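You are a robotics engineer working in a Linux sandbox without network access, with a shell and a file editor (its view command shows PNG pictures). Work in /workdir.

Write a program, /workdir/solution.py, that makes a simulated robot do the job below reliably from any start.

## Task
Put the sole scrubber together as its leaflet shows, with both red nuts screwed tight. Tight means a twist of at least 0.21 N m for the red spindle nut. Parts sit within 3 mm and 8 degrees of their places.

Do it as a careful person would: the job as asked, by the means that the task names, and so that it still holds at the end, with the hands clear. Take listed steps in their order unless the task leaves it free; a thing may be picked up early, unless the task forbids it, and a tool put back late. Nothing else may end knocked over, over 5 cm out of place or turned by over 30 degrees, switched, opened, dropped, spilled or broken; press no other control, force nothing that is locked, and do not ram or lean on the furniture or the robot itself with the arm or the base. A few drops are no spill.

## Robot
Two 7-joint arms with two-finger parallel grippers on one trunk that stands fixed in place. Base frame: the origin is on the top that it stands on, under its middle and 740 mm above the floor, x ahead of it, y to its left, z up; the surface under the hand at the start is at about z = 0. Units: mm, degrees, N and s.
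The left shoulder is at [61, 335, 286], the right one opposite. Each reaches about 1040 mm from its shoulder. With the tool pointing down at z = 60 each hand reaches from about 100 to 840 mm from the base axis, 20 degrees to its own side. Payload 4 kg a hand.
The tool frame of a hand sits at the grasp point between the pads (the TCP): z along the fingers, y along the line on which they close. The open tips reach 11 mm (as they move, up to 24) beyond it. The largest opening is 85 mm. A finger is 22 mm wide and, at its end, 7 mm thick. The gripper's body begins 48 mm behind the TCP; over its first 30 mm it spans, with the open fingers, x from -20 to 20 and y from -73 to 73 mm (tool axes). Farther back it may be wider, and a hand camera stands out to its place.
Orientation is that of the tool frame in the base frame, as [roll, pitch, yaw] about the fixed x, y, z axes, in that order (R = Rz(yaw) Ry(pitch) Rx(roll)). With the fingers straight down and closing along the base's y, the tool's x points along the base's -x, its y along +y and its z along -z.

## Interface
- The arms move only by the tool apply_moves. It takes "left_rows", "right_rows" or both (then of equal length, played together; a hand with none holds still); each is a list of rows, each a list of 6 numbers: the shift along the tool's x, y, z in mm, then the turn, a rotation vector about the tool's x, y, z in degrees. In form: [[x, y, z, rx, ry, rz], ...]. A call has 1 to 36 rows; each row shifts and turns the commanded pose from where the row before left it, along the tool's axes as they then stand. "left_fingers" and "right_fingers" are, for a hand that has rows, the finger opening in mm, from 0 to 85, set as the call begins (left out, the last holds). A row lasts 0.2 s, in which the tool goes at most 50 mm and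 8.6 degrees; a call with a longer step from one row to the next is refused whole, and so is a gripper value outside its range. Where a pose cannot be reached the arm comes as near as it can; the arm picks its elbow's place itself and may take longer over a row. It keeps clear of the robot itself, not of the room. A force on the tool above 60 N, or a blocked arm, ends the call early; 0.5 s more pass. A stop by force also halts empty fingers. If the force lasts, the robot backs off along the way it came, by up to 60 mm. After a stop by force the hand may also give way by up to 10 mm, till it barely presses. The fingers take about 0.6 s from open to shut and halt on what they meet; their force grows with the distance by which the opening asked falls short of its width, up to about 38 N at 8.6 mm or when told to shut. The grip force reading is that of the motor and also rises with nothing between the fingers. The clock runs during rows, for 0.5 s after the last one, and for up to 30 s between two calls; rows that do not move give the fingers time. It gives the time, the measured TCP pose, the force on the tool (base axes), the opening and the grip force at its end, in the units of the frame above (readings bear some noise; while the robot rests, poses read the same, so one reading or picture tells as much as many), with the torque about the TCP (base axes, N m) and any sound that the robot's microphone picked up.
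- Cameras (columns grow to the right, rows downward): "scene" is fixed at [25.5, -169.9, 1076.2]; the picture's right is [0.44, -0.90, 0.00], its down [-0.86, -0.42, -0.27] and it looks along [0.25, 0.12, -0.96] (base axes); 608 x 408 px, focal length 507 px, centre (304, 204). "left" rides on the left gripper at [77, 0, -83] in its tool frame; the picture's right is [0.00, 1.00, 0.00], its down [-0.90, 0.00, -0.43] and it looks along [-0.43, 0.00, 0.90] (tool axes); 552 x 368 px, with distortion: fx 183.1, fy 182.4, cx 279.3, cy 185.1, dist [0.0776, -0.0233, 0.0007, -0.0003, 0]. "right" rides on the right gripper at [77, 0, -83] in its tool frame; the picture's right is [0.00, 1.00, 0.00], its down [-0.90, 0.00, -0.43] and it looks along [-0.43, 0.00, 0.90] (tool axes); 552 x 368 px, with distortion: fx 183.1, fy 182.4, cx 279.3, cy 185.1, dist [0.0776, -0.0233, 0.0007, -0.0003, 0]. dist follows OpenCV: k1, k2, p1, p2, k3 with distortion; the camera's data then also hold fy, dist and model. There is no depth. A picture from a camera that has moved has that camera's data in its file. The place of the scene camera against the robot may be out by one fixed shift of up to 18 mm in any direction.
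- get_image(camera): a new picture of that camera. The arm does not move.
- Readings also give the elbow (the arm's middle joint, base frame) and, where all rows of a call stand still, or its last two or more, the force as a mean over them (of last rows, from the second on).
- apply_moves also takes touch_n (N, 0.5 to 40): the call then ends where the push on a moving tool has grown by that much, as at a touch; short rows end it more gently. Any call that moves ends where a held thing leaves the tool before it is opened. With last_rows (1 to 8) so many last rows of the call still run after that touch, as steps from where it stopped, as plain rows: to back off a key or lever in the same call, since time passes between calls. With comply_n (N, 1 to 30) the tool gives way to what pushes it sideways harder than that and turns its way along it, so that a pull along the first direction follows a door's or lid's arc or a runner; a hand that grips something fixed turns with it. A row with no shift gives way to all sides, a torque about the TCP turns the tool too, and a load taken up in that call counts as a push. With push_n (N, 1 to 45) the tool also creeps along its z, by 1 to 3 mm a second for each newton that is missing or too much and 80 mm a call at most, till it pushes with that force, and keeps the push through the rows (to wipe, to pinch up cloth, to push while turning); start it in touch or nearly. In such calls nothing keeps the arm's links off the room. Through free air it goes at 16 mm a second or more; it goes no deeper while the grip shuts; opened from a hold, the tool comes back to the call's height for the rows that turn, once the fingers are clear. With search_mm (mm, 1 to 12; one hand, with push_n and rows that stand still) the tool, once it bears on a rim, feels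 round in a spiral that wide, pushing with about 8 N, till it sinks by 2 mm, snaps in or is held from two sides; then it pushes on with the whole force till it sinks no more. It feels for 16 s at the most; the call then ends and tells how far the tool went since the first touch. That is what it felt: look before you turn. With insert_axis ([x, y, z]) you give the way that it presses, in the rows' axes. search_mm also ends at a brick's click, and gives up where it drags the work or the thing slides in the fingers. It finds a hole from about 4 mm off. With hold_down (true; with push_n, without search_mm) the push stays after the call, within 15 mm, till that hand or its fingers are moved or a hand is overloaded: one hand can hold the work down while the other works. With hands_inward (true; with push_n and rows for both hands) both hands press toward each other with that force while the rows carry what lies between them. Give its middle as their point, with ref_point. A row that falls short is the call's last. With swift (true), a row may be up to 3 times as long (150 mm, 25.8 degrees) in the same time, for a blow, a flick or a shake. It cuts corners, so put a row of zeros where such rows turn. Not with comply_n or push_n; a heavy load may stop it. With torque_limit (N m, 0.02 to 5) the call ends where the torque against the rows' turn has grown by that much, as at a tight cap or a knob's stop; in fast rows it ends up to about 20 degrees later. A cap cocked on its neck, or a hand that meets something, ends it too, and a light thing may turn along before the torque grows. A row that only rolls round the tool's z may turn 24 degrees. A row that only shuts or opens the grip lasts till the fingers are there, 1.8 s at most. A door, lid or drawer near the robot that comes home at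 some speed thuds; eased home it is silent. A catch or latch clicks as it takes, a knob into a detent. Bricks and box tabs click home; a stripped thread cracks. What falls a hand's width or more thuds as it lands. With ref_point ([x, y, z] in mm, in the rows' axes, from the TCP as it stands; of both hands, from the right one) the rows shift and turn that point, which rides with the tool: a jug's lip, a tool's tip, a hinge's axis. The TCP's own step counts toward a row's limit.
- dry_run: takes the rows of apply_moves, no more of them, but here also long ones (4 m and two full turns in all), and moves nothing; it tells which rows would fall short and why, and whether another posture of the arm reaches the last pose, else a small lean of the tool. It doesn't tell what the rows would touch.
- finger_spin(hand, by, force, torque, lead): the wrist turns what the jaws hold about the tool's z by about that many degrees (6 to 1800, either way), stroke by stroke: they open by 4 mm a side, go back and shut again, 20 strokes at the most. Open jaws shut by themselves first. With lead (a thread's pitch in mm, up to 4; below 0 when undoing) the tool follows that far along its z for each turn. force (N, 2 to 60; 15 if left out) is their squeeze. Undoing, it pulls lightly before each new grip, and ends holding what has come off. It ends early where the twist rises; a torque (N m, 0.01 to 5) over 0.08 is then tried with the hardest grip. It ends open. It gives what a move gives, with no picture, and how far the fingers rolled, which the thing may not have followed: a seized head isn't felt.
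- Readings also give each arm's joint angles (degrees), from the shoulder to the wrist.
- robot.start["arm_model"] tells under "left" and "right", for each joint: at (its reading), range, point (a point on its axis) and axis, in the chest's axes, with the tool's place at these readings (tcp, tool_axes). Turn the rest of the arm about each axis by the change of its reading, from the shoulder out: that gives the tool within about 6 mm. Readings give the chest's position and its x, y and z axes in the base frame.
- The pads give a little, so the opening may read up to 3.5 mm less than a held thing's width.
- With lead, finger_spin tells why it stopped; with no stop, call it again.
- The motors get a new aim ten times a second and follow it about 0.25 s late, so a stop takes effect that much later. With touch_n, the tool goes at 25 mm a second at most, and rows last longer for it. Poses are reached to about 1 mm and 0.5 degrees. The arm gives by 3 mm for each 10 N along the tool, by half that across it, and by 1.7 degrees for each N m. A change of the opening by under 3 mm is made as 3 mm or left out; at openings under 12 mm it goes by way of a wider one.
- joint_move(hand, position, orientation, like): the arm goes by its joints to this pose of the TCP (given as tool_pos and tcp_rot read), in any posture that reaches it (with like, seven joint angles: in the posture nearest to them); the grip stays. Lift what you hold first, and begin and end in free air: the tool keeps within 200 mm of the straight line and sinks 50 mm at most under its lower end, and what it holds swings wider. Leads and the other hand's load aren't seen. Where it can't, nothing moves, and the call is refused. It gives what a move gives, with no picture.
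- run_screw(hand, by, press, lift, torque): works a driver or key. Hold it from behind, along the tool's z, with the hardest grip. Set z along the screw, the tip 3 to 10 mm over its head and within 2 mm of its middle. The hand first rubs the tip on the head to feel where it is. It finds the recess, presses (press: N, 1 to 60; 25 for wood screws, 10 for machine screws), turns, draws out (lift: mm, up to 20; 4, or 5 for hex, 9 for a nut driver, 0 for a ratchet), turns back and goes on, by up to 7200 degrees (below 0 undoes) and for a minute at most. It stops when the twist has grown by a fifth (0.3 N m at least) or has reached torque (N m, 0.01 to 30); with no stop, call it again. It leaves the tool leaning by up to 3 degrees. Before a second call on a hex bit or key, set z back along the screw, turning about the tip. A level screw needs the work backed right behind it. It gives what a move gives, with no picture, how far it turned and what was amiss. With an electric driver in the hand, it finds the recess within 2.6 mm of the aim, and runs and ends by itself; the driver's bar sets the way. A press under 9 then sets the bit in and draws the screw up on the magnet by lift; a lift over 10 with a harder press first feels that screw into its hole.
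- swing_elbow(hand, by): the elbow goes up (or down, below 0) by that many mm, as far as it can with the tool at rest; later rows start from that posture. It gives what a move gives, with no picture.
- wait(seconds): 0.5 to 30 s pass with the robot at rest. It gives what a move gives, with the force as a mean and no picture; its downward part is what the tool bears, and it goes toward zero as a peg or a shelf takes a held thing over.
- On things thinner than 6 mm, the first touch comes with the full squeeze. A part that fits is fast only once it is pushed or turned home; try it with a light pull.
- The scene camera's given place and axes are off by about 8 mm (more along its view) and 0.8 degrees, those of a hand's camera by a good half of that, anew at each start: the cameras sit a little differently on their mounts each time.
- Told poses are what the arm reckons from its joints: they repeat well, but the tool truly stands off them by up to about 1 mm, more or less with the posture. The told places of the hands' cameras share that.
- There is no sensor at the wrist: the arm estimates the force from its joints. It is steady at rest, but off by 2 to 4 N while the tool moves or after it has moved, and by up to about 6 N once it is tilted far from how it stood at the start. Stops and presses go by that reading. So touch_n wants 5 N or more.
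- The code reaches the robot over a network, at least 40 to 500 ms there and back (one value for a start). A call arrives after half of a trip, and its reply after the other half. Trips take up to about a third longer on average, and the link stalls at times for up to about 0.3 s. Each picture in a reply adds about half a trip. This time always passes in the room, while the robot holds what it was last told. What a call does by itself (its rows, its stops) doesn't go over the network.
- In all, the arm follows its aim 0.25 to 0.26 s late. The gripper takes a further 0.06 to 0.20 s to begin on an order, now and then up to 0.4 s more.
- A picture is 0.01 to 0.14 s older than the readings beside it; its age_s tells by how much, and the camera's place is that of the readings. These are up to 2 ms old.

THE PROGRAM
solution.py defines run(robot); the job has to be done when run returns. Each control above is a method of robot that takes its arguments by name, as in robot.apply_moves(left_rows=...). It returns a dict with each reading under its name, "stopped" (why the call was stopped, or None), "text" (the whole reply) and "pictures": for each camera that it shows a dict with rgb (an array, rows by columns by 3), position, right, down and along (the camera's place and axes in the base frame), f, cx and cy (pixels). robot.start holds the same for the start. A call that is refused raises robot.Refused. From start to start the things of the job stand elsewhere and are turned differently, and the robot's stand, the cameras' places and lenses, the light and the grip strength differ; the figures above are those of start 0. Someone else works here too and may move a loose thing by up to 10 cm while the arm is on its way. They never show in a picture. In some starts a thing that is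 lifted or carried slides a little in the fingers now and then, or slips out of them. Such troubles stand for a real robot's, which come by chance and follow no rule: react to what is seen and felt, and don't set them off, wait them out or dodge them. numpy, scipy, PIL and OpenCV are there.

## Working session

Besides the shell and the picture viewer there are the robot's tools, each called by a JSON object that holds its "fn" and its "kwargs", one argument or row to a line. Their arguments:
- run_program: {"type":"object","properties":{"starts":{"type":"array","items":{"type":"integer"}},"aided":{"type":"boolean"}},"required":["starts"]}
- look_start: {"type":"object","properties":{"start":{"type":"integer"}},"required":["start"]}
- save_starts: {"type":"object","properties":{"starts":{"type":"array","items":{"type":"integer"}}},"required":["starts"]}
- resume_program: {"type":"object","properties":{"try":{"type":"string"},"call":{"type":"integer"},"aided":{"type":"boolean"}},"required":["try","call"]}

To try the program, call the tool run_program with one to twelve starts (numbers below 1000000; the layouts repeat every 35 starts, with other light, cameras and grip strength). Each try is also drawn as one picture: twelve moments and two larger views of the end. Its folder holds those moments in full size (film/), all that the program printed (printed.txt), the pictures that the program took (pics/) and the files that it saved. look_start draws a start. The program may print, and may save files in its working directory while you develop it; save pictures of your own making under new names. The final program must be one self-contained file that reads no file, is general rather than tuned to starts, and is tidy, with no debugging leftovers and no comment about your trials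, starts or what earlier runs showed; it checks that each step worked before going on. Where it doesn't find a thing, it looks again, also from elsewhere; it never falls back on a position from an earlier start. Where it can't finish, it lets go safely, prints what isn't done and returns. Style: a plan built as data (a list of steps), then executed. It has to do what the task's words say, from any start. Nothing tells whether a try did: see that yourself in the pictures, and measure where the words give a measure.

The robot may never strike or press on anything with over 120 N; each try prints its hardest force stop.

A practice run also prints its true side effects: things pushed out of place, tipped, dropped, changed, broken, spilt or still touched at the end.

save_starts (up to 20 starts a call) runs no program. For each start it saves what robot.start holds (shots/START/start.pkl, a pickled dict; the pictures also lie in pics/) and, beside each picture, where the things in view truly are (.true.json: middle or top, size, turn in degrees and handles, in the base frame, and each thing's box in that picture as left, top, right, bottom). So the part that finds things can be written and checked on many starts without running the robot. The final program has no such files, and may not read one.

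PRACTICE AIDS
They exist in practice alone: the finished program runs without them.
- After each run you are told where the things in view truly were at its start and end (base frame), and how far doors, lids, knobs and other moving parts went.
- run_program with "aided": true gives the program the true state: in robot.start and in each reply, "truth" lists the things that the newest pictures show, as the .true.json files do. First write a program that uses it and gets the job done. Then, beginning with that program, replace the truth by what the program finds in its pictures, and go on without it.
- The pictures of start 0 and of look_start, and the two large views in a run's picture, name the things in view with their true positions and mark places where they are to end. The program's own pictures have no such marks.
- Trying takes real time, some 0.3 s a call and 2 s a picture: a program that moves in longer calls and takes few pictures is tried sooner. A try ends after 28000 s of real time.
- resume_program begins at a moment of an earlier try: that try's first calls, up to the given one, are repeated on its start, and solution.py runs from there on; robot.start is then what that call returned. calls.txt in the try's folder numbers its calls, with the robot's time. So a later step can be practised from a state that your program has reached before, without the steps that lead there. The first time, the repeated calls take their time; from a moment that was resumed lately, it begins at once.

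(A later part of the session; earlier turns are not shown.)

```bash
cd /workdir && ls && ls runs/014_start* && wc -l src/*.py && cat runs/014_start8/log.txt | head -150
```

```text
dev
lg.sh
mk.sh
mont.py
pics
runs
shots
solution.py
src
start0
tt.py
viz
runs/014_start0:
calls.txt
film
film.png
log.txt
pics
printed.txt
rec.pkl
solution.py

runs/014_start1:
calls.txt
film
film.png
log.txt
pics
printed.txt
rec.pkl
solution.py

runs/014_start19:
calls.txt
film
film.png
log.txt
pics
printed.txt
rec.pkl
solution.py

runs/014_start8:
calls.txt
film
film.png
log.txt
pics
printed.txt
rec.pkl
solution.py
  138 src/a_head.py
  217 src/b_camera.py
  135 src/c_parts.py
   55 src/d_arm.py
  112 src/e_map.py
   91 src/f_hand.py
  201 src/g_plan.py
  278 src/h_job.py
 1227 total
survey {'right': (array([ 378.87, -169.99,    0.  ]), np.float64(0.1)), 'left': (array([ 377.56, -170.26,    0.  ]), np.float64(-0.1))} missing [] solids 9
== #58 t=135.4 mount flange -1
pick left [ 207. -173.] yaw 106 lean 0 gap 36.5
  held [ 204.56 -172.76] 24.9 w 39.2 truth ([194.0, -247.0, 5.0], 165.0, 0)
  hover [ 377.42 -250.26   56.  ] 0 truth ([378.0, -251.0, 184.0], 91.0, 0)
  in: calls 2 foot 75.8
== #73 t=191.7 mount flange 1
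pick left [ 194. -248.] yaw 105 lean 0 gap 44.2
  held [ 193.28 -246.6 ] -14.9 w 39.6 truth ([276.0, -324.0, 5.0], 137.0, 0)
  hover [377.69 -90.26  56.  ] 0 truth ([379.0, -91.0, 181.0], 178.0, 0)
  in: calls 8 foot 75.2
== #94 t=232.4 mount brush 0
pick left [201. -57.] yaw 65 lean 0 gap 46.3
  held [198.44 -57.02] 63.9 w 44.8 truth ([198.0, -57.0, 166.0], -26.0, 0)
  hover [ 377.56 -170.26   50.  ] 180 truth ([379.0, -170.0, 195.0], 89.0, 0)
  in: calls 2 foot 51.1
== #109 t=268.9 mount black ring -1
pick left [282. 150.] yaw 120 lean 0 gap 14.9
  held [280.33 151.35] 19.5 w 54.0 truth ([280.0, 151.0, 159.0], -161.0, 0)
  hover [ 377.42 -250.26   65.  ] 0 truth ([378.0, -251.0, 188.0], -180.0, 0)
  in: calls 2 foot 75.6
== #124 t=307.4 mount black ring 1
pick right [ 423. -408.] yaw 166 lean 0 gap 20.0
  route 2
  held [ 423.07 -408.68] -24.2 w 54.0 truth ([423.0, -408.0, 159.0], -24.0, 0)
  hover [378.72 -90.    65.  ] 0 truth ([378.0, -90.0, 188.0], 1.0, 0)
  in: calls 2 foot 75.6
== #141 t=351.1 mount blue ring -1
pick left [ 185. -349.] yaw 115 lean 0 gap 19.7
  held [ 181.7 -349.3] 34.8 w 54.0 truth ([183.0, -350.0, 159.0], -55.0, 0)
  hover [ 377.42 -250.26   83.  ] 0 truth ([378.0, -251.0, 189.0], -89.0, 0)
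  in: calls 6 foot 83.7
== #161 t=401.8 mount blue ring 1
pick left [417. 259.] yaw 148 lean -10 gap 12.1
!! #166 t=416.5 SETBACK in pick: the tool did not arrive: stopped in row 10 (left hand): the force on the tool changed by as much as was asked; the commanded pose now lies on the row's line, as far along as the tool got
== #167 t=418.2 mount blue ring 1
pick right [416. 260.] yaw 148 lean -10 gap 11.5
  route 2
!! #174 t=445.4 SETBACK in pick: the tool did not arrive: stopped in row 11 (right hand): the force on the tool changed by as much as was asked; the commanded pose now lies on the row's line, as far along as the tool got
== #175 t=447.2 mount blue ring 1
pick left [418. 260.] yaw 150 lean -10 gap 12.7
  route 2
!! #182 t=474.0 SETBACK in pick: the tool did not arrive: stopped in row 10 (left hand): the force on the tool changed by as much as was asked; the commanded pose now lies on the row's line, as far along as the tool got
== #183 t=475.9 mount blue ring 1
pick left [416. 260.] yaw 318 lean 40 gap 8.2
  held [417.36 260.07] 38.1 w 54.0 truth ([417.0, 260.0, 155.0], -53.0, 0)
  route 2
  hover [377.69 -90.26  83.  ] 180 truth ([378.0, -90.0, 185.0], 89.0, 0)
!! #224 t=565.6 SETBACK in insert: the part does not go into its seat
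  route 2
#227 REFUSED joint_move it found no way there; nothing moved
== #233 t=599.7 mount blue ring 1
pick right [417. 260.] yaw 318 lean 40 gap 9.1
  route 2
  route 2
  held [417.26 261.79] 37.0 w 54.0 truth ([416.0, 261.0, 158.0], -53.0, 0)
  hover [378.72 -90.    83.  ] 0 truth ([378.0, -91.0, 190.0], -90.0, 0)
  in: calls 2 foot 83.0
== #251 t=652.7 mount white ring -1
pick right [142.  74.] yaw 254 lean 0 gap 43.0
  held [141.9   73.48] -16.3 w 54.8 truth ([141.0, 73.0, 159.0], -106.0, 0)
  hover [ 379.01 -249.99  101.  ] -90 truth ([379.0, -250.0, 189.0], 175.0, 0)
  in: calls 2 foot 100.9
== #266 t=689.5 mount white ring 1
pick right [ 527. -447.] yaw 112 lean 0 gap 14.0
  route 2
  held [ 527.57 -446.94] -39.5 w 54.4 truth ([527.0, -447.0, 159.0], -37.0, 0)
  route 2
  hover [378.72 -90.   101.  ] 90 truth ([378.0, -90.0, 189.0], 93.0, 0)
  in: calls 2 foot 101.3
== #283 t=725.8 mount flange -1
pick left [ 277. -324.] yaw 48 lean 0 gap 14.0
  held [ 276.26 -323.33] -43.1 w 40.0 truth ([378.0, -250.0, 61.0], 89.0, 0)
  hover [ 377.42 -250.26  119.  ] 0 truth ([378.0, -251.0, 184.0], 179.0, 0)
  in: calls 2 foot 119.5
== #299 t=761.5 mount flange 1
pick right [  87. -484.] yaw 344 lean 30 gap 23.5
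  route 2
#309 t=791.7 apply_moves STOP stopped in row 5 (right hand): the held thing left the tool; the commanded pose is now the measured one []
!! #309 t=791.7 SETBACK in pick: the flange is no longer in the fingers
search [  89.6 -485.5  169.5]
#312 REFUSED joint_move it found no way there; nothing moved
#313 t=797.9 joint_move STOP stopped (right hand): the arm was blocked (hand on something outside); the commanded pose is now the measured one []
!! #313 t=797.9 SETBACK in travel: the arm did not arrive: stopped (right hand): the arm was blocked (hand on something outside); the commanded pose is now the measured one
#314 t=800.1 joint_move STOP stopped (right hand): the force on the tool passed its limit at 62 N (the readings are from after the stop); the commanded pose is now the measured one []
!! #314 t=800.1 SETBACK in travel: the arm did not arrive: stopped (right hand): the force on the tool passed its limit at 62 N (the readings are from after the stop); the commanded pose is now the measured one
#315 REFUSED joint_move it found no way there; nothing moved
#316 t=802.6 joint_move STOP stopped (right hand): the arm was blocked (hand on something outside); the commanded pose is now the measured one []
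!! #316 t=802.6 SETBACK in travel: the arm did not arrive: stopped (right hand): the arm was blocked (hand on something outside); the commanded pose is now the measured one
#317 t=804.6 joint_move STOP stopped (right hand): the force on the tool passed its limit at 64 N (the readings are from after the stop); the commanded pose is now the measured one []
!! #317 t=804.6 SETBACK in travel: the arm did not arrive: stopped (right hand): the force on the tool passed its limit at 64 N (the readings are from after the stop); the commanded pose is now the measured one
== #317 t=804.6 mount flange 1
search_all
#320 REFUSED joint_move it found no way there; nothing moved
#321 t=810.4 joint_move STOP stopped (right hand): the force on the tool passed its limit at 138 N (the readings are from after the stop); the commanded pose is now the measured one []
!! #321 t=810.4 SETBACK in travel: the arm did not arrive: stopped (right hand): the force on the tool passed its limit at 138 N (the readings are from after the stop); the commanded pose is now the measured one
#322 t=812.2 joint_move STOP stopped (right hand): the force on the tool passed its limit at 83 N (the readings are from after the stop); the commanded pose is now the measured one []
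!! #322 t=812.2 SETBACK in travel: the arm did not arrive: stopped (right hand): the force on the tool passed its limit at 83 N (the readings are from after the stop); the commanded pose is now the measured one
update changed [('flange', array([  90., -494.])), ('guard', array([423.,  76.])), ('guard', array([ 306., -432.])), ('nut', array([312.,  53.])), ('nut', array([  81., -409.]))]
pick right [  90. -494.] yaw 130 lean -20 gap 15.7
  route 3
  held [  87.79 -495.96] 19.6 w 40.0 truth ([88.0, -495.0, 154.0], -160.0, 0)
  route 2
  hover [378.72 -90.   119.  ] 90 truth ([378.0, -90.0, 185.0], -90.0, 0)
  in: calls 2 foot 118.8
== #370 t=937.5 mount guard -1
pick right [ 306. -432.] yaw 82 lean 0 gap 88.3
#378 t=955.4 apply_moves STOP stopped in row 4 (right hand): the held thing left the tool; the commanded pose is now the measured one []
!! #378 t=955.4 SETBACK in pick: the guard is no longer in the fingers
search [ 307.1 -431.6  169.3]
update changed [('guard', array([423.,  76.])), ('guard', array([ 342., -439.])), ('nut', array([312.,  53.])), ('nut', array([  81., -409.]))]
== #388 t=982.1 mount guard -1
pick right [ 342. -439.] yaw 85 lean 0 gap 87.1
!! #395 t=1006.6 SETBACK in pick: the fingers did not close well on the guard
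== #396 t=1008.6 mount guard -1
pick right [423.  76.] yaw 151 lean 0 gap 43.4
  held [424.21  75.2 ] 151.3 w 4.0 truth ([423.0, 75.0, 182.0], 61.0, 0)
  hover [ 379.11 -304.99   50.  ] -180 truth ([379.0, -305.0, 211.0], 89.0, 0)
  in: calls 20 foot 50.3
== #429 t=1069.2 mount guard 1
pick right [ 342. -436.] yaw 263 lean 0 gap 37.9
!! #436 t=1088.6 SETBACK in pick: the fingers did not close well on the guard
== #437 t=1090.7 mount guard 1
pick right [ 342. -441.] yaw 86 lean 20 gap 61.1
search [ 342.28 -440.51    0.  ]
update changed [('guard', array([ 342., -438.])), ('nut', array([312.,  53.])), ('nut', array([  81., -409.]))]
!! #449 t=1128.2 SETBACK in pick: the guard was not seen where it lay
== #449 t=1128.2 mount guard 1
pick right [ 342. -438.] yaw 84 lean 0 gap 87.1
search [ 341.97 -438.07    0.  ]
!! #461 t=1167.0 SETBACK in pick: the guard was not seen where it lay
== #461 t=1167.0 mount guard 1
search_all
update changed [('guard', array([ 381., -316.])), ('nut', array([312.,  53.])), ('nut', array([  81., -409.]))]
pick left [ 381. -316.] yaw 180 lean 20 gap -15.6
update changed [('guard', array([ 386., -439.])), ('nut', array([312.,  53.])), ('nut', array([  81., -409.]))]
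!! #498 t=1252.6 SETBACK in pick: a part has been moved
== #499 t=1254.8 mount guard 1
pick right [ 386. -439.] yaw 84 lean 0 gap 86.1
  route 2
search [ 386.3  -438.81    0.  ]
!! #513 t=1301.2 SETBACK in pick: the guard was not seen where it lay
== #513 t=1301.2 mount guard 1
search_all
update changed [('guard', array([ 380., -316.])), ('nut', array([312.,  53.])), ('nut', array([  81., -409.]))]
pick left [ 380. -316.] yaw 180 lean 20 gap -15.6
!! #553 t=1396.0 SETBACK in pick: the tool did not arrive: stopped in row 6 (left hand): the force on the tool changed by as much as was asked; the commanded pose now lies on the row's line, as far along as the tool got
== #554 t=1397.6 mount guard 1
pick right [ 379. -307.] yaw 179 lean -20 gap -15.6
  route 2
```

```bash
cd /workdir && cat src/a_head.py src/f_hand.py src/h_job.py
```

```text
"""Put the sole scrubber together as its leaflet shows.

The hand cameras survey the bench, are calibrated on the housing, and yield the parts and a
height map of all that stands in the way.  PLAN is then executed step by step: for each step a
part, an arm and a grasp are chosen that keep clear of the map, and the result is checked.
Lengths are in mm and angles in degrees; the bench top is at z = 0.
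"""
from contextlib import suppress
from dataclasses import dataclass, field
from itertools import product

import cv2
import numpy as np
from scipy import ndimage
from scipy.optimize import least_squares
from scipy.spatial.transform import Rotation

# ---------------------------------------------------------------- the kit and its leaflet

PLAN = [  # (action, part, side of the housing: -1 right, 0 middle, +1 left)
    ("mount", "flange", -1), ("mount", "flange", 1), ("mount", "brush", 0),
    ("mount", "black ring", -1), ("mount", "black ring", 1),
    ("mount", "blue ring", -1), ("mount", "blue ring", 1),
    ("mount", "white ring", -1), ("mount", "white ring", 1),
    ("mount", "flange", -1), ("mount", "flange", 1),
    ("mount", "guard", -1), ("mount", "guard", 1),
    ("mount", "nut", -1), ("tighten", "nut", -1),
    ("mount", "nut", 1), ("tighten", "nut", 1),
]


@dataclass(frozen=True)
class Kind:
    half: tuple  # half sizes along its own x and y; the fingers close along y
    height: float
    period: float  # the turn after which it fits again; 0 if it fits at any turn
    width: float  # between the pads
    floor: float  # height of the fingertips over its foot when it is held

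    @property
    def round(self):
        return self.half[0] == self.half[1]


RING = Kind((27.5, 27.5), 18.0, 90.0, 55.0, 3.0)
KINDS = {"flange": Kind((20.0, 20.0), 9.0, 90.0, 40.0, 2.0),
         "black ring": RING, "blue ring": RING, "white ring": RING,
         "nut": Kind((15.0, 15.0), 14.0, 0.0, 29.0, 4.0),
         "guard": Kind((45.0, 9.0), 62.0, 180.0, 4.0, 40.0),
         "brush": Kind((45.0, 25.0), 32.0, 180.0, 45.0, 15.0)}
CELL, LEVEL_STEP = 2.0, 6.0  # of the bench maps
BOARD_Z = 300.0  # how high a leaning board is taken to be

# The housing, in its own frame: x across, y along, origin on the bench under its middle.
DECK_Z, FRAME_Z, COLLAR_Z, SHOULDER_Z, PIN_Z = 50.0, 57.0, 56.0, 126.0, 143.0
SPINDLE_Y, SLOT_Y, COLLAR_R, FRAME_WALL = 80.0, 135.0, 16.0, 4.0
FRAMES = [(0.0, 45.7, 25.7), (-SLOT_Y, 45.7, 9.7), (SLOT_Y, 45.7, 9.7)]  # y, inner half sizes
HOUSING_HALF = (72.0, 152.0)
HUB_R, HOLE_HALF = 14.3, 6.5
THREAD_PITCH, NUT_TORQUE = 1.25, 0.42

UP = np.array([0.0, 0.0, 1.0])
HANDS = ("right", "left")
SIDE = {"right": -1, "left": 1}


# ---------------------------------------------------------------- small geometry

def turn(axis, angle):
    """Rotation matrix about one of the axes 'x', 'y', 'z'."""
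    c, s = np.cos(np.radians(angle)), np.sin(np.radians(angle))
    return np.array({"x": [[1, 0, 0], [0, c, -s], [0, s, c]],
                     "y": [[c, 0, s], [0, 1, 0], [-s, 0, c]],
                     "z": [[c, -s, 0], [s, c, 0], [0, 0, 1]]}[axis], float)


def pointing_down(yaw, lean=0.0):
    """Tool axes with the camera looking toward yaw; lean tips the hand about its closing line."""
    return turn("z", yaw) @ np.diag([-1.0, 1.0, -1.0]) @ turn("y", lean)


def wrap(angle, period=360.0):
    return (angle + period / 2) % period - period / 2


def unit(vectors):
    return vectors / np.maximum(np.linalg.norm(vectors, axis=-1, keepdims=True), 1e-9)


@dataclass
class Pose:
    p: np.ndarray
    R: np.ndarray

    @staticmethod
    def flat(x, y, z=0.0, yaw=0.0):
        return Pose(np.array([x, y, z], float), turn("z", yaw))

    @property
    def yaw(self):
        return np.degrees(np.arctan2(self.R[1, 0], self.R[0, 0]))

    def __call__(self, points):
        return np.asarray(points) @ self.R.T + self.p

    def __mul__(self, other):
        return Pose(self(other.p), self.R @ other.R)

    def inverse(self):
        return Pose(-self.R.T @ self.p, self.R.T)

    def shifted(self, by):
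        return Pose(self.p + by, self.R)

    def nudged(self, step):
        """This pose after a shift and a turn (rotation vector) in its own axes."""
        return self * Pose(np.asarray(step[:3], float), Rotation.from_rotvec(step[3:], degrees=True).as_matrix())


def circle(radius, z, count=32):
    """Points of a level circle and their outward normals."""
    angles = np.linspace(0, 2 * np.pi, count, endpoint=False)
    normals = np.c_[np.cos(angles), np.sin(angles), np.zeros(count)]
    return normals * radius + UP * z, normals


def rectangle(half_x, half_y, z, corner, spacing):
    """Points on the sides of a level rectangle, short of its corners, and their outward normals."""
    points, normals = [], []
    for normal in np.array([[1.0, 0, 0], [-1, 0, 0], [0, 1, 0], [0, -1, 0]]):
        along = np.cross(UP, normal)
        out, half = abs(normal @ [half_x, half_y, 0]), abs(along @ [half_x, half_y, 0]) - corner
        for offset in np.linspace(-half, half, max(2, int(2 * half / spacing) + 1)):
            points.append(normal * out + along * offset + UP * z)
            normals.append(normal)
    return np.array(points), np.array(normals)


class Setback(Exception):
    """Something did not go as planned; the step can be tried anew."""


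class Hand:
    """One arm with its gripper and camera, as the program drives it."""

    def __init__(self, robot, name):
        self.robot, self.name = robot, name
        self.arm = Arm(robot.start, name)
        self.load = None  # the grasp, while a part is held
        self.read(robot.start)
        self.aim = self.tool  # the commanded pose, from which rows go on
        self.over = None  # the pose in free air from which the hand went down to its work
        self.parked = False
        self.eye = Eye(robot.start["pictures"][name], self.tool)

    def read(self, reply):
        rotation = Rotation.from_euler("xyz", reply[f"{self.name}_tcp_rot"], degrees=True)
        self.tool = Pose(np.array(reply[f"{self.name}_tool_pos"], float), rotation.as_matrix())
        self.joints = np.array(reply[f"{self.name}_joint angles"], float)
        self.width = reply[f"{self.name}_width"]
        self.stopped = reply["stopped"]

    def holds(self, kind):
        return abs(self.width - kind.width) < min(3.5, 0.5 * kind.width)

    def check_load(self):
        if self.load and not self.holds(self.load.part.kind):
            raise Setback(f"the {self.load.part.name} is no longer in the fingers")

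    def look(self):
        return View(self.eye, self.robot.get_image(camera=self.name)["pictures"][self.name]["rgb"], self.tool)

    def swing(self, joints, splits=2):
        """Go to a posture by the joints, in halves if need be."""
        goal = self.arm.links(joints)[2]
        angles = Rotation.from_matrix(goal.R).as_euler("xyz", degrees=True)
        try:
            self.read(self.robot.joint_move(hand=self.name, position=goal.p.tolist(), orientation=angles.tolist(),
                                            like=joints.tolist()))
        except self.robot.Refused as refusal:
            if not splits:
                raise Setback(f"a move was refused: {refusal}") from refusal
            self.swing((self.joints + joints) / 2, splits - 1)
            return self.swing(joints, splits - 1)
        arrived = not self.stopped and np.linalg.norm(self.tool.p - goal.p) < 4
        self.aim, self.over, self.parked = goal if arrived else self.tool, None, False
        self.check_load()
        if not arrived:
            raise Setback(f"the arm did not arrive: {self.stopped}")

    def slide(self, goal, step=30.0, opening=None, **options):
        """Go straight to a pose; true if the tool got there with no stop."""
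        start = self.aim
        way, twist = goal.p - start.p, Rotation.from_matrix(start.R.T @ goal.R).as_rotvec(degrees=True)
        count = int(np.clip(np.ceil(max(np.linalg.norm(way) / step, np.linalg.norm(twist) / 6)), 1, 36))
        axes = [start.nudged([0, 0, 0, *twist * k / count]).R for k in range(count)]
        options[f"{self.name}_rows"] = [[*(R.T @ way / count).tolist(), *(twist / count).tolist()] for R in axes]
        if opening is not None:
            options[f"{self.name}_fingers"] = float(opening)
        self.read(self.robot.apply_moves(**options))
        arrived = not self.stopped and np.linalg.norm(self.tool.p - goal.p) < 5
        if arrived:
            self.aim = goal
        elif "row's line" in (self.stopped or ""):
            share = np.clip((self.tool.p - start.p) @ way / max(way @ way, 1e-9), 0, 1)
            self.aim = start.nudged([*start.R.T @ way * share, *twist * share])
        else:
            self.aim = self.tool
        self.check_load()
        return arrived

    def move(self, goal, **options):
        if not self.slide(goal, **options):
            raise Setback(f"the tool did not arrive: {self.stopped}")

    def grip(self, opening):
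        self.slide(self.aim, opening=opening)

    def let_go(self, kind):
        self.load = None
        self.grip(kind.width + 11)

    def spin(self, torque):
        """Screw down the nut between the fingers; true once the twist has risen to the torque."""
        self.read(self.robot.finger_spin(hand=self.name, by=1440, force=15, torque=torque, lead=THREAD_PITCH))
        self.aim = self.tool
        return "rose to the torque" in (self.stopped or "")


# ---------------------------------------------------------------- the job

SURVEY = [  # x, y (outward), z, yaw (outward), lean: views that cover an arm's half of the bench
    (420, 200, 300, 10, 0), (520, 300, 320, 20, -10), (480, 290, 280, 90, -15), (310, 290, 270, 95, -20),
    (330, 300, 270, 165, -20), (340, 150, 270, 180, 0), (210, 90, 270, 180, -10), (250, 100, 270, 265, -15)]
ROUND_THE_HOUSING = [  # ahead, aside, z, yaw: views for the calibration
    (35, 0, 235, 270), (30, -60, 205, 180), (30, 60, 205, 180), (35, 0, 235, 90), (30, 60, 205, 5), (30, -60, 205, 5)]
PECKS = {  # shifts along a part's x and y, and turns, tried in this order where it doesn't go in
    True: [(0, 0, 0), (1, 0, 0), (-1, 0, 0), (0, 1, 0), (0, -1, 0), (0, 0, 4), (0, 0, -4), (1.2, 1.2, 0),
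           (-1.2, 1.2, 0), (-1.2, -1.2, 0), (1.2, -1.2, 0), (2.2, 0, 0), (-2.2, 0, 0), (0, 2.2, 0), (0, -2.2, 0)],
    False: [(0, 0, 0), (1, 0, 0), (-1, 0, 0), (0, 1, 0), (0, -1, 0), (1, 1, 0), (-1, 1, 0), (-1, -1, 0), (1, -1, 0),
            (0, 0, 1.2), (0, 0, -1.2), (2, 0.5, 0), (2, -0.5, 0), (-2, -0.5, 0), (-2, 0.5, 0), (0, 2, 0), (0, -2, 0)]}
SUPPORT = {"guard": 0.35, "brush": 0.35}  # share of its edges by which a part counts as seen; 0.6 for the others
ATTEMPTS = 8


class Job:
    def __init__(self, robot):
        self.hands = [Hand(robot, name) for name in HANDS]
        self.bench = Bench(self.hands)

    # ---- moving about

    def park(self, hand):
        if not hand.parked:
            self.rise(hand)
            for joints in self.bench.route(hand, PARK):
                hand.swing(joints)
            hand.parked = True

    @staticmethod
    def rise(hand):
        if hand.over:
            hand.move(hand.over)
            hand.over = None

    def travel(self, hand, tools):
        """Swing the hand through free air to the first of these poses, in a posture that leads on to the others."""
        postures = hand.arm.follow(tools)
        if not postures:
            raise Setback("a pose is out of reach")
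        self.rise(hand)
        for other in self.hands:
            if other is not hand:
                self.park(other)
        for joints in self.bench.route(hand, postures[0]):
            hand.swing(joints)
        hand.over = hand.aim if len(tools) > 1 else None

    def tour(self, hand, tools):
        """Pictures from those of the poses that the hand gets to."""
        views = []
        for tool in tools:
            with suppress(Setback):
                self.travel(hand, [tool])
                views.append(hand.look())
        return views

    # ---- looking

    def overview(self, hand, lift=0):
        side = SIDE[hand.name]
        return self.tour(hand, [Pose(np.array([x, side * y, z + lift]), pointing_down(side * yaw, lean))
                                for x, y, z, yaw, lean in SURVEY])

    def circle_housing(self, hand, housing):
        side = SIDE[hand.name]
        return self.tour(hand, [Pose((housing * Pose.flat(0, 0, 0, side * yaw))([ahead, side * aside, z]),
                                     pointing_down(housing.yaw + side * yaw)) for ahead, aside, z, yaw in ROUND_THE_HOUSING])

    def survey(self):
        """Calibrate both cameras, and find the housing, the parts and all that is in the way."""
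        bench, views, housing = self.bench, [], None
        for hand in self.hands:
            wide = self.overview(hand)
            hand.eye.balance(wide)
            housing = housing or spot_housing(wide) or spot_housing(self.overview(hand, lift=60))
            if not housing:
                raise Setback("the housing was not found")
            close = self.circle_housing(hand, housing)
            housing, misfit = calibrate(close, housing) if len(close) > 3 else (None, np.inf)
            if misfit > 0.7:
                raise Setback("the views of the housing do not agree")
            bench.housing[hand.name] = housing
            views += wide + close
        self.update(views)
        bench.others = map_bench(views, bench.solids(self.hands[0]))

    def sight(self, views, name, pose):
        """Measure a part near this pose in the nearest views that show it; None if they don't bear it out."""
        rim = pose(circle(0.7 * KINDS[name].half[1], KINDS[name].height / 2, 6)[0])
        views = sorted((view for view in views if view.shows(rim).all()), key=lambda v: np.linalg.norm(v.camera.p - pose.p))
        for chosen in [views[:4]] + [[view] for view in views[:4] if len(views) > 1] if views else []:
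            found, support = measure(chosen, name, pose)
            if support > SUPPORT.get(name, 0.6) and np.linalg.norm(found.p - pose.p) < 12:
                return found
        return None

    def update(self, views, middle=(380, 0), reach=(400, 620)):
        """Bring the loose parts' places up to date from these views; true if any lies elsewhere than thought."""
        bench, seen, news = self.bench, [], []
        xs, ys = (np.arange(centre - half, centre + half, CELL) for centre, half in zip(middle, reach))
        housing = Solid.box(bench.housing[HANDS[0]], HOUSING_HALF, FRAME_Z)
        for name, rough in spot_parts(views, xs, ys):
            hidden = min(solid.distance(rough.p) for solid in bench.others + [housing]) < -8
            pose = not hidden and self.sight(views, name, rough)
            same = [part for part in bench.loose(name) if pose and np.linalg.norm(part.pose.p - pose.p) < 10]
            if same:
                seen.append(same[0])
            elif pose:
                news.append((name, pose))
        changed = False
        for name, pose in news:
            def strayed(part):
                return np.linalg.norm(part.pose.p - pose.p) if part.pose else 139

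            missing = [part for part in bench.parts if part.name == name and not part.mounted and part not in seen
                       and strayed(part) < 140 and not (part.pose and self.sight(views, name, part.pose))]
            if missing:
                part = min(missing, key=strayed)
                part.pose, part.tries, changed = pose, [], True
                seen.append(part)
        return changed

    def search(self, middle):
        """Look at a place from several sides, and take in the parts that lie round it."""
        hand = min(self.hands, key=lambda other: np.linalg.norm(other.arm.shoulder - middle) + 150 * other.parked)
        solids, tools = self.bench.solids(hand), []
        for quarter in range(0, 360, 90):
            options = [Pose(turn("z", quarter + yaw) @ [-back, 0, z] + middle * [1, 1, 0], pointing_down(quarter + yaw, lean))
                       for yaw, back, z, lean in product((0, -30, 30), (-30, 40, 120), (200, 260), (0, -20, 20))]
            tools += [tool for tool in options if room(hand.arm, [tool], hand_balls(85), solids) > 25][:1]
        self.rise(hand)
        hand.grip(85)
        views = self.tour(hand, tools)
        return bool(views) and self.update(views, middle[:2], (240, 240))

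    def search_all(self):
        for hand in self.hands:
            self.rise(hand)
            hand.grip(85)
        self.update([view for hand in self.hands for view in self.overview(hand)])

    # ---- handling

    def confirm(self, grasp):
        """Measure the part from where the hand is, and make sure that nothing round it has been moved."""
        part, view = grasp.part, grasp.hand.look()
        pose = self.sight([view], part.name, part.pose)
        if pose:
            part.pose = pose
        if self.update([view], part.pose.p[:2], (160, 160)):
            raise Setback("a part has been moved")
        if not pose:
            place, part.pose = part.pose.p, None
            self.search(place)
            raise Setback(f"the {part.name} was not seen where it lay")

    def pick(self, grasp):
        """Take the part and lift it; returns the tool's pose in the part's frame."""
        hand, part, kind = grasp.hand, grasp.part, grasp.part.kind
        part.tries.append(grasp)
        self.travel(hand, grasp.descent())
        self.confirm(grasp)
        hand.move(grasp.tool(50), opening=kind.width + SPARE, touch_n=12)
        self.confirm(grasp)
        hand.move(grasp.tool(), step=5, touch_n=8)
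        hand.grip(0)
        pose = hand.holds(kind) and self.sight([hand.look()], part.name, part.pose)
        if not pose:
            hand.grip(kind.width + SPARE)
            raise Setback(f"the fingers did not close well on the {part.name}")
        part.pose, hand.load = pose, grasp
        hold = pose.inverse() * hand.aim
        hand.over = hand.aim.shifted(UP * APPROACH[0])
        self.rise(hand)
        return hold

    def insert(self, hand, kind, hold, seat):
        """Lower the held part into its seat, feeling round where it lands on an edge."""
        def tool(z, peck):
            return (seat * Pose.flat(peck[0], peck[1], z - seat.p[2], peck[2])) * hold

        def foot():
            return (hand.tool * hold.inverse()).p[2]

        entry = PIN_Z if kind.round else FRAME_Z
        lowest = max(seat.p[2], LOWEST_ON_SPINDLE * kind.round)
        goal, enough = (lowest - 2.5 * (lowest == seat.p[2]), lowest + 2.5) if kind.period else (PIN_Z - 12, PIN_Z - 4)
        hand.move(tool(entry + 5, (0, 0, 0)), touch_n=12 if not kind.round else 20)
        for peck in PECKS[kind.round]:
            if any(peck):
                hand.move(tool(foot() + 3, peck))
            hand.slide(tool(goal, peck), step=2.0 if kind.round else 1.0, touch_n=6 if kind.round else 5)
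            if foot() < enough:
                return
        raise Setback("the part does not go into its seat")

    def mount(self, name, side):
        bench = self.bench
        if not bench.loose(name):
            self.search_all()
        grasp = bench.choose_grasp(name, side)
        if not grasp:
            raise Setback(f"no {name} was found within reach")
        hand, part = grasp.hand, grasp.part
        hold = self.pick(grasp)
        seat = bench.placing(hand, part, hold, side)[0]
        if not seat:
            raise Setback(f"the {name} can't be set in as it is held")
        self.travel(hand, lowering(part.kind, seat, hold))
        hand.look()
        self.insert(hand, part.kind, hold, seat)
        hand.let_go(part.kind)
        part.pose, part.mounted = seat, True
        self.rise(hand)
        hand.look()

    def tighten(self, name, side):
        bench = self.bench
        housing = bench.housing[HANDS[0]]
        nut = min((part for part in bench.parts if part.name == name and part.mounted),
                  key=lambda part: np.linalg.norm(part.pose.p - housing([0, side * SPINDLE_Y, 0])))
        hand = min(self.hands, key=lambda other: np.linalg.norm(other.arm.shoulder - nut.pose.p) + 150 * other.parked)
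        nut.pose = bench.housing[hand.name] * Pose.flat(0, side * SPINDLE_Y, PIN_Z - 8)
        offset = nut.pose.p - hand.arm.shoulder
        grasp = Grasp(hand, nut, np.degrees(np.arctan2(offset[1], offset[0])) + 180, 0)
        self.travel(hand, [grasp.tool(50), grasp.tool()])
        hand.grip(nut.kind.width + SPARE)
        hand.look()
        hand.move(grasp.tool(), step=5, touch_n=8)
        stops = 0
        for _ in range(6):
            stops = stops + 1 if hand.spin(NUT_TORQUE) else 0
            if stops == 2:
                break
        hand.move(hand.aim.shifted(UP * 50))
        hand.over = None
        hand.look()

    def recover(self):
        """After a setback: put back what is still held, note what is lost, and get into free air."""
        for hand in self.hands:
            grasp = hand.load
            if grasp and hand.holds(grasp.part.kind):
                self.travel(hand, grasp.descent())
                hand.slide(grasp.tool(25), touch_n=10)
                hand.slide(grasp.tool(-4), step=2, touch_n=6)
                hand.let_go(grasp.part.kind)
            elif grasp:
                hand.load, grasp.part.pose = None, None
                self.search(hand.tool.p)
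            self.rise(hand)

    def attempt(self, action, *details):
        """Carry out one step, anew after each setback; returns what kept it from being done, if anything."""
        trouble = None
        for _ in range(ATTEMPTS):
            try:
                self.recover()
                return getattr(self, action)(*details)
            except Setback as setback:
                trouble = setback
        return trouble


def run(robot):
    job = Job(robot)
    steps = [("survey",)] + PLAN
    for index, step in enumerate(steps):
        trouble = job.attempt(*step)
        if trouble:
            print(f"Stopped, as {trouble}. Not done: {steps[index:]}")
            break
    else:
        print("The sole scrubber is put together and both nuts are tight.")
    for hand in job.hands:
        job.attempt("park", hand)
```

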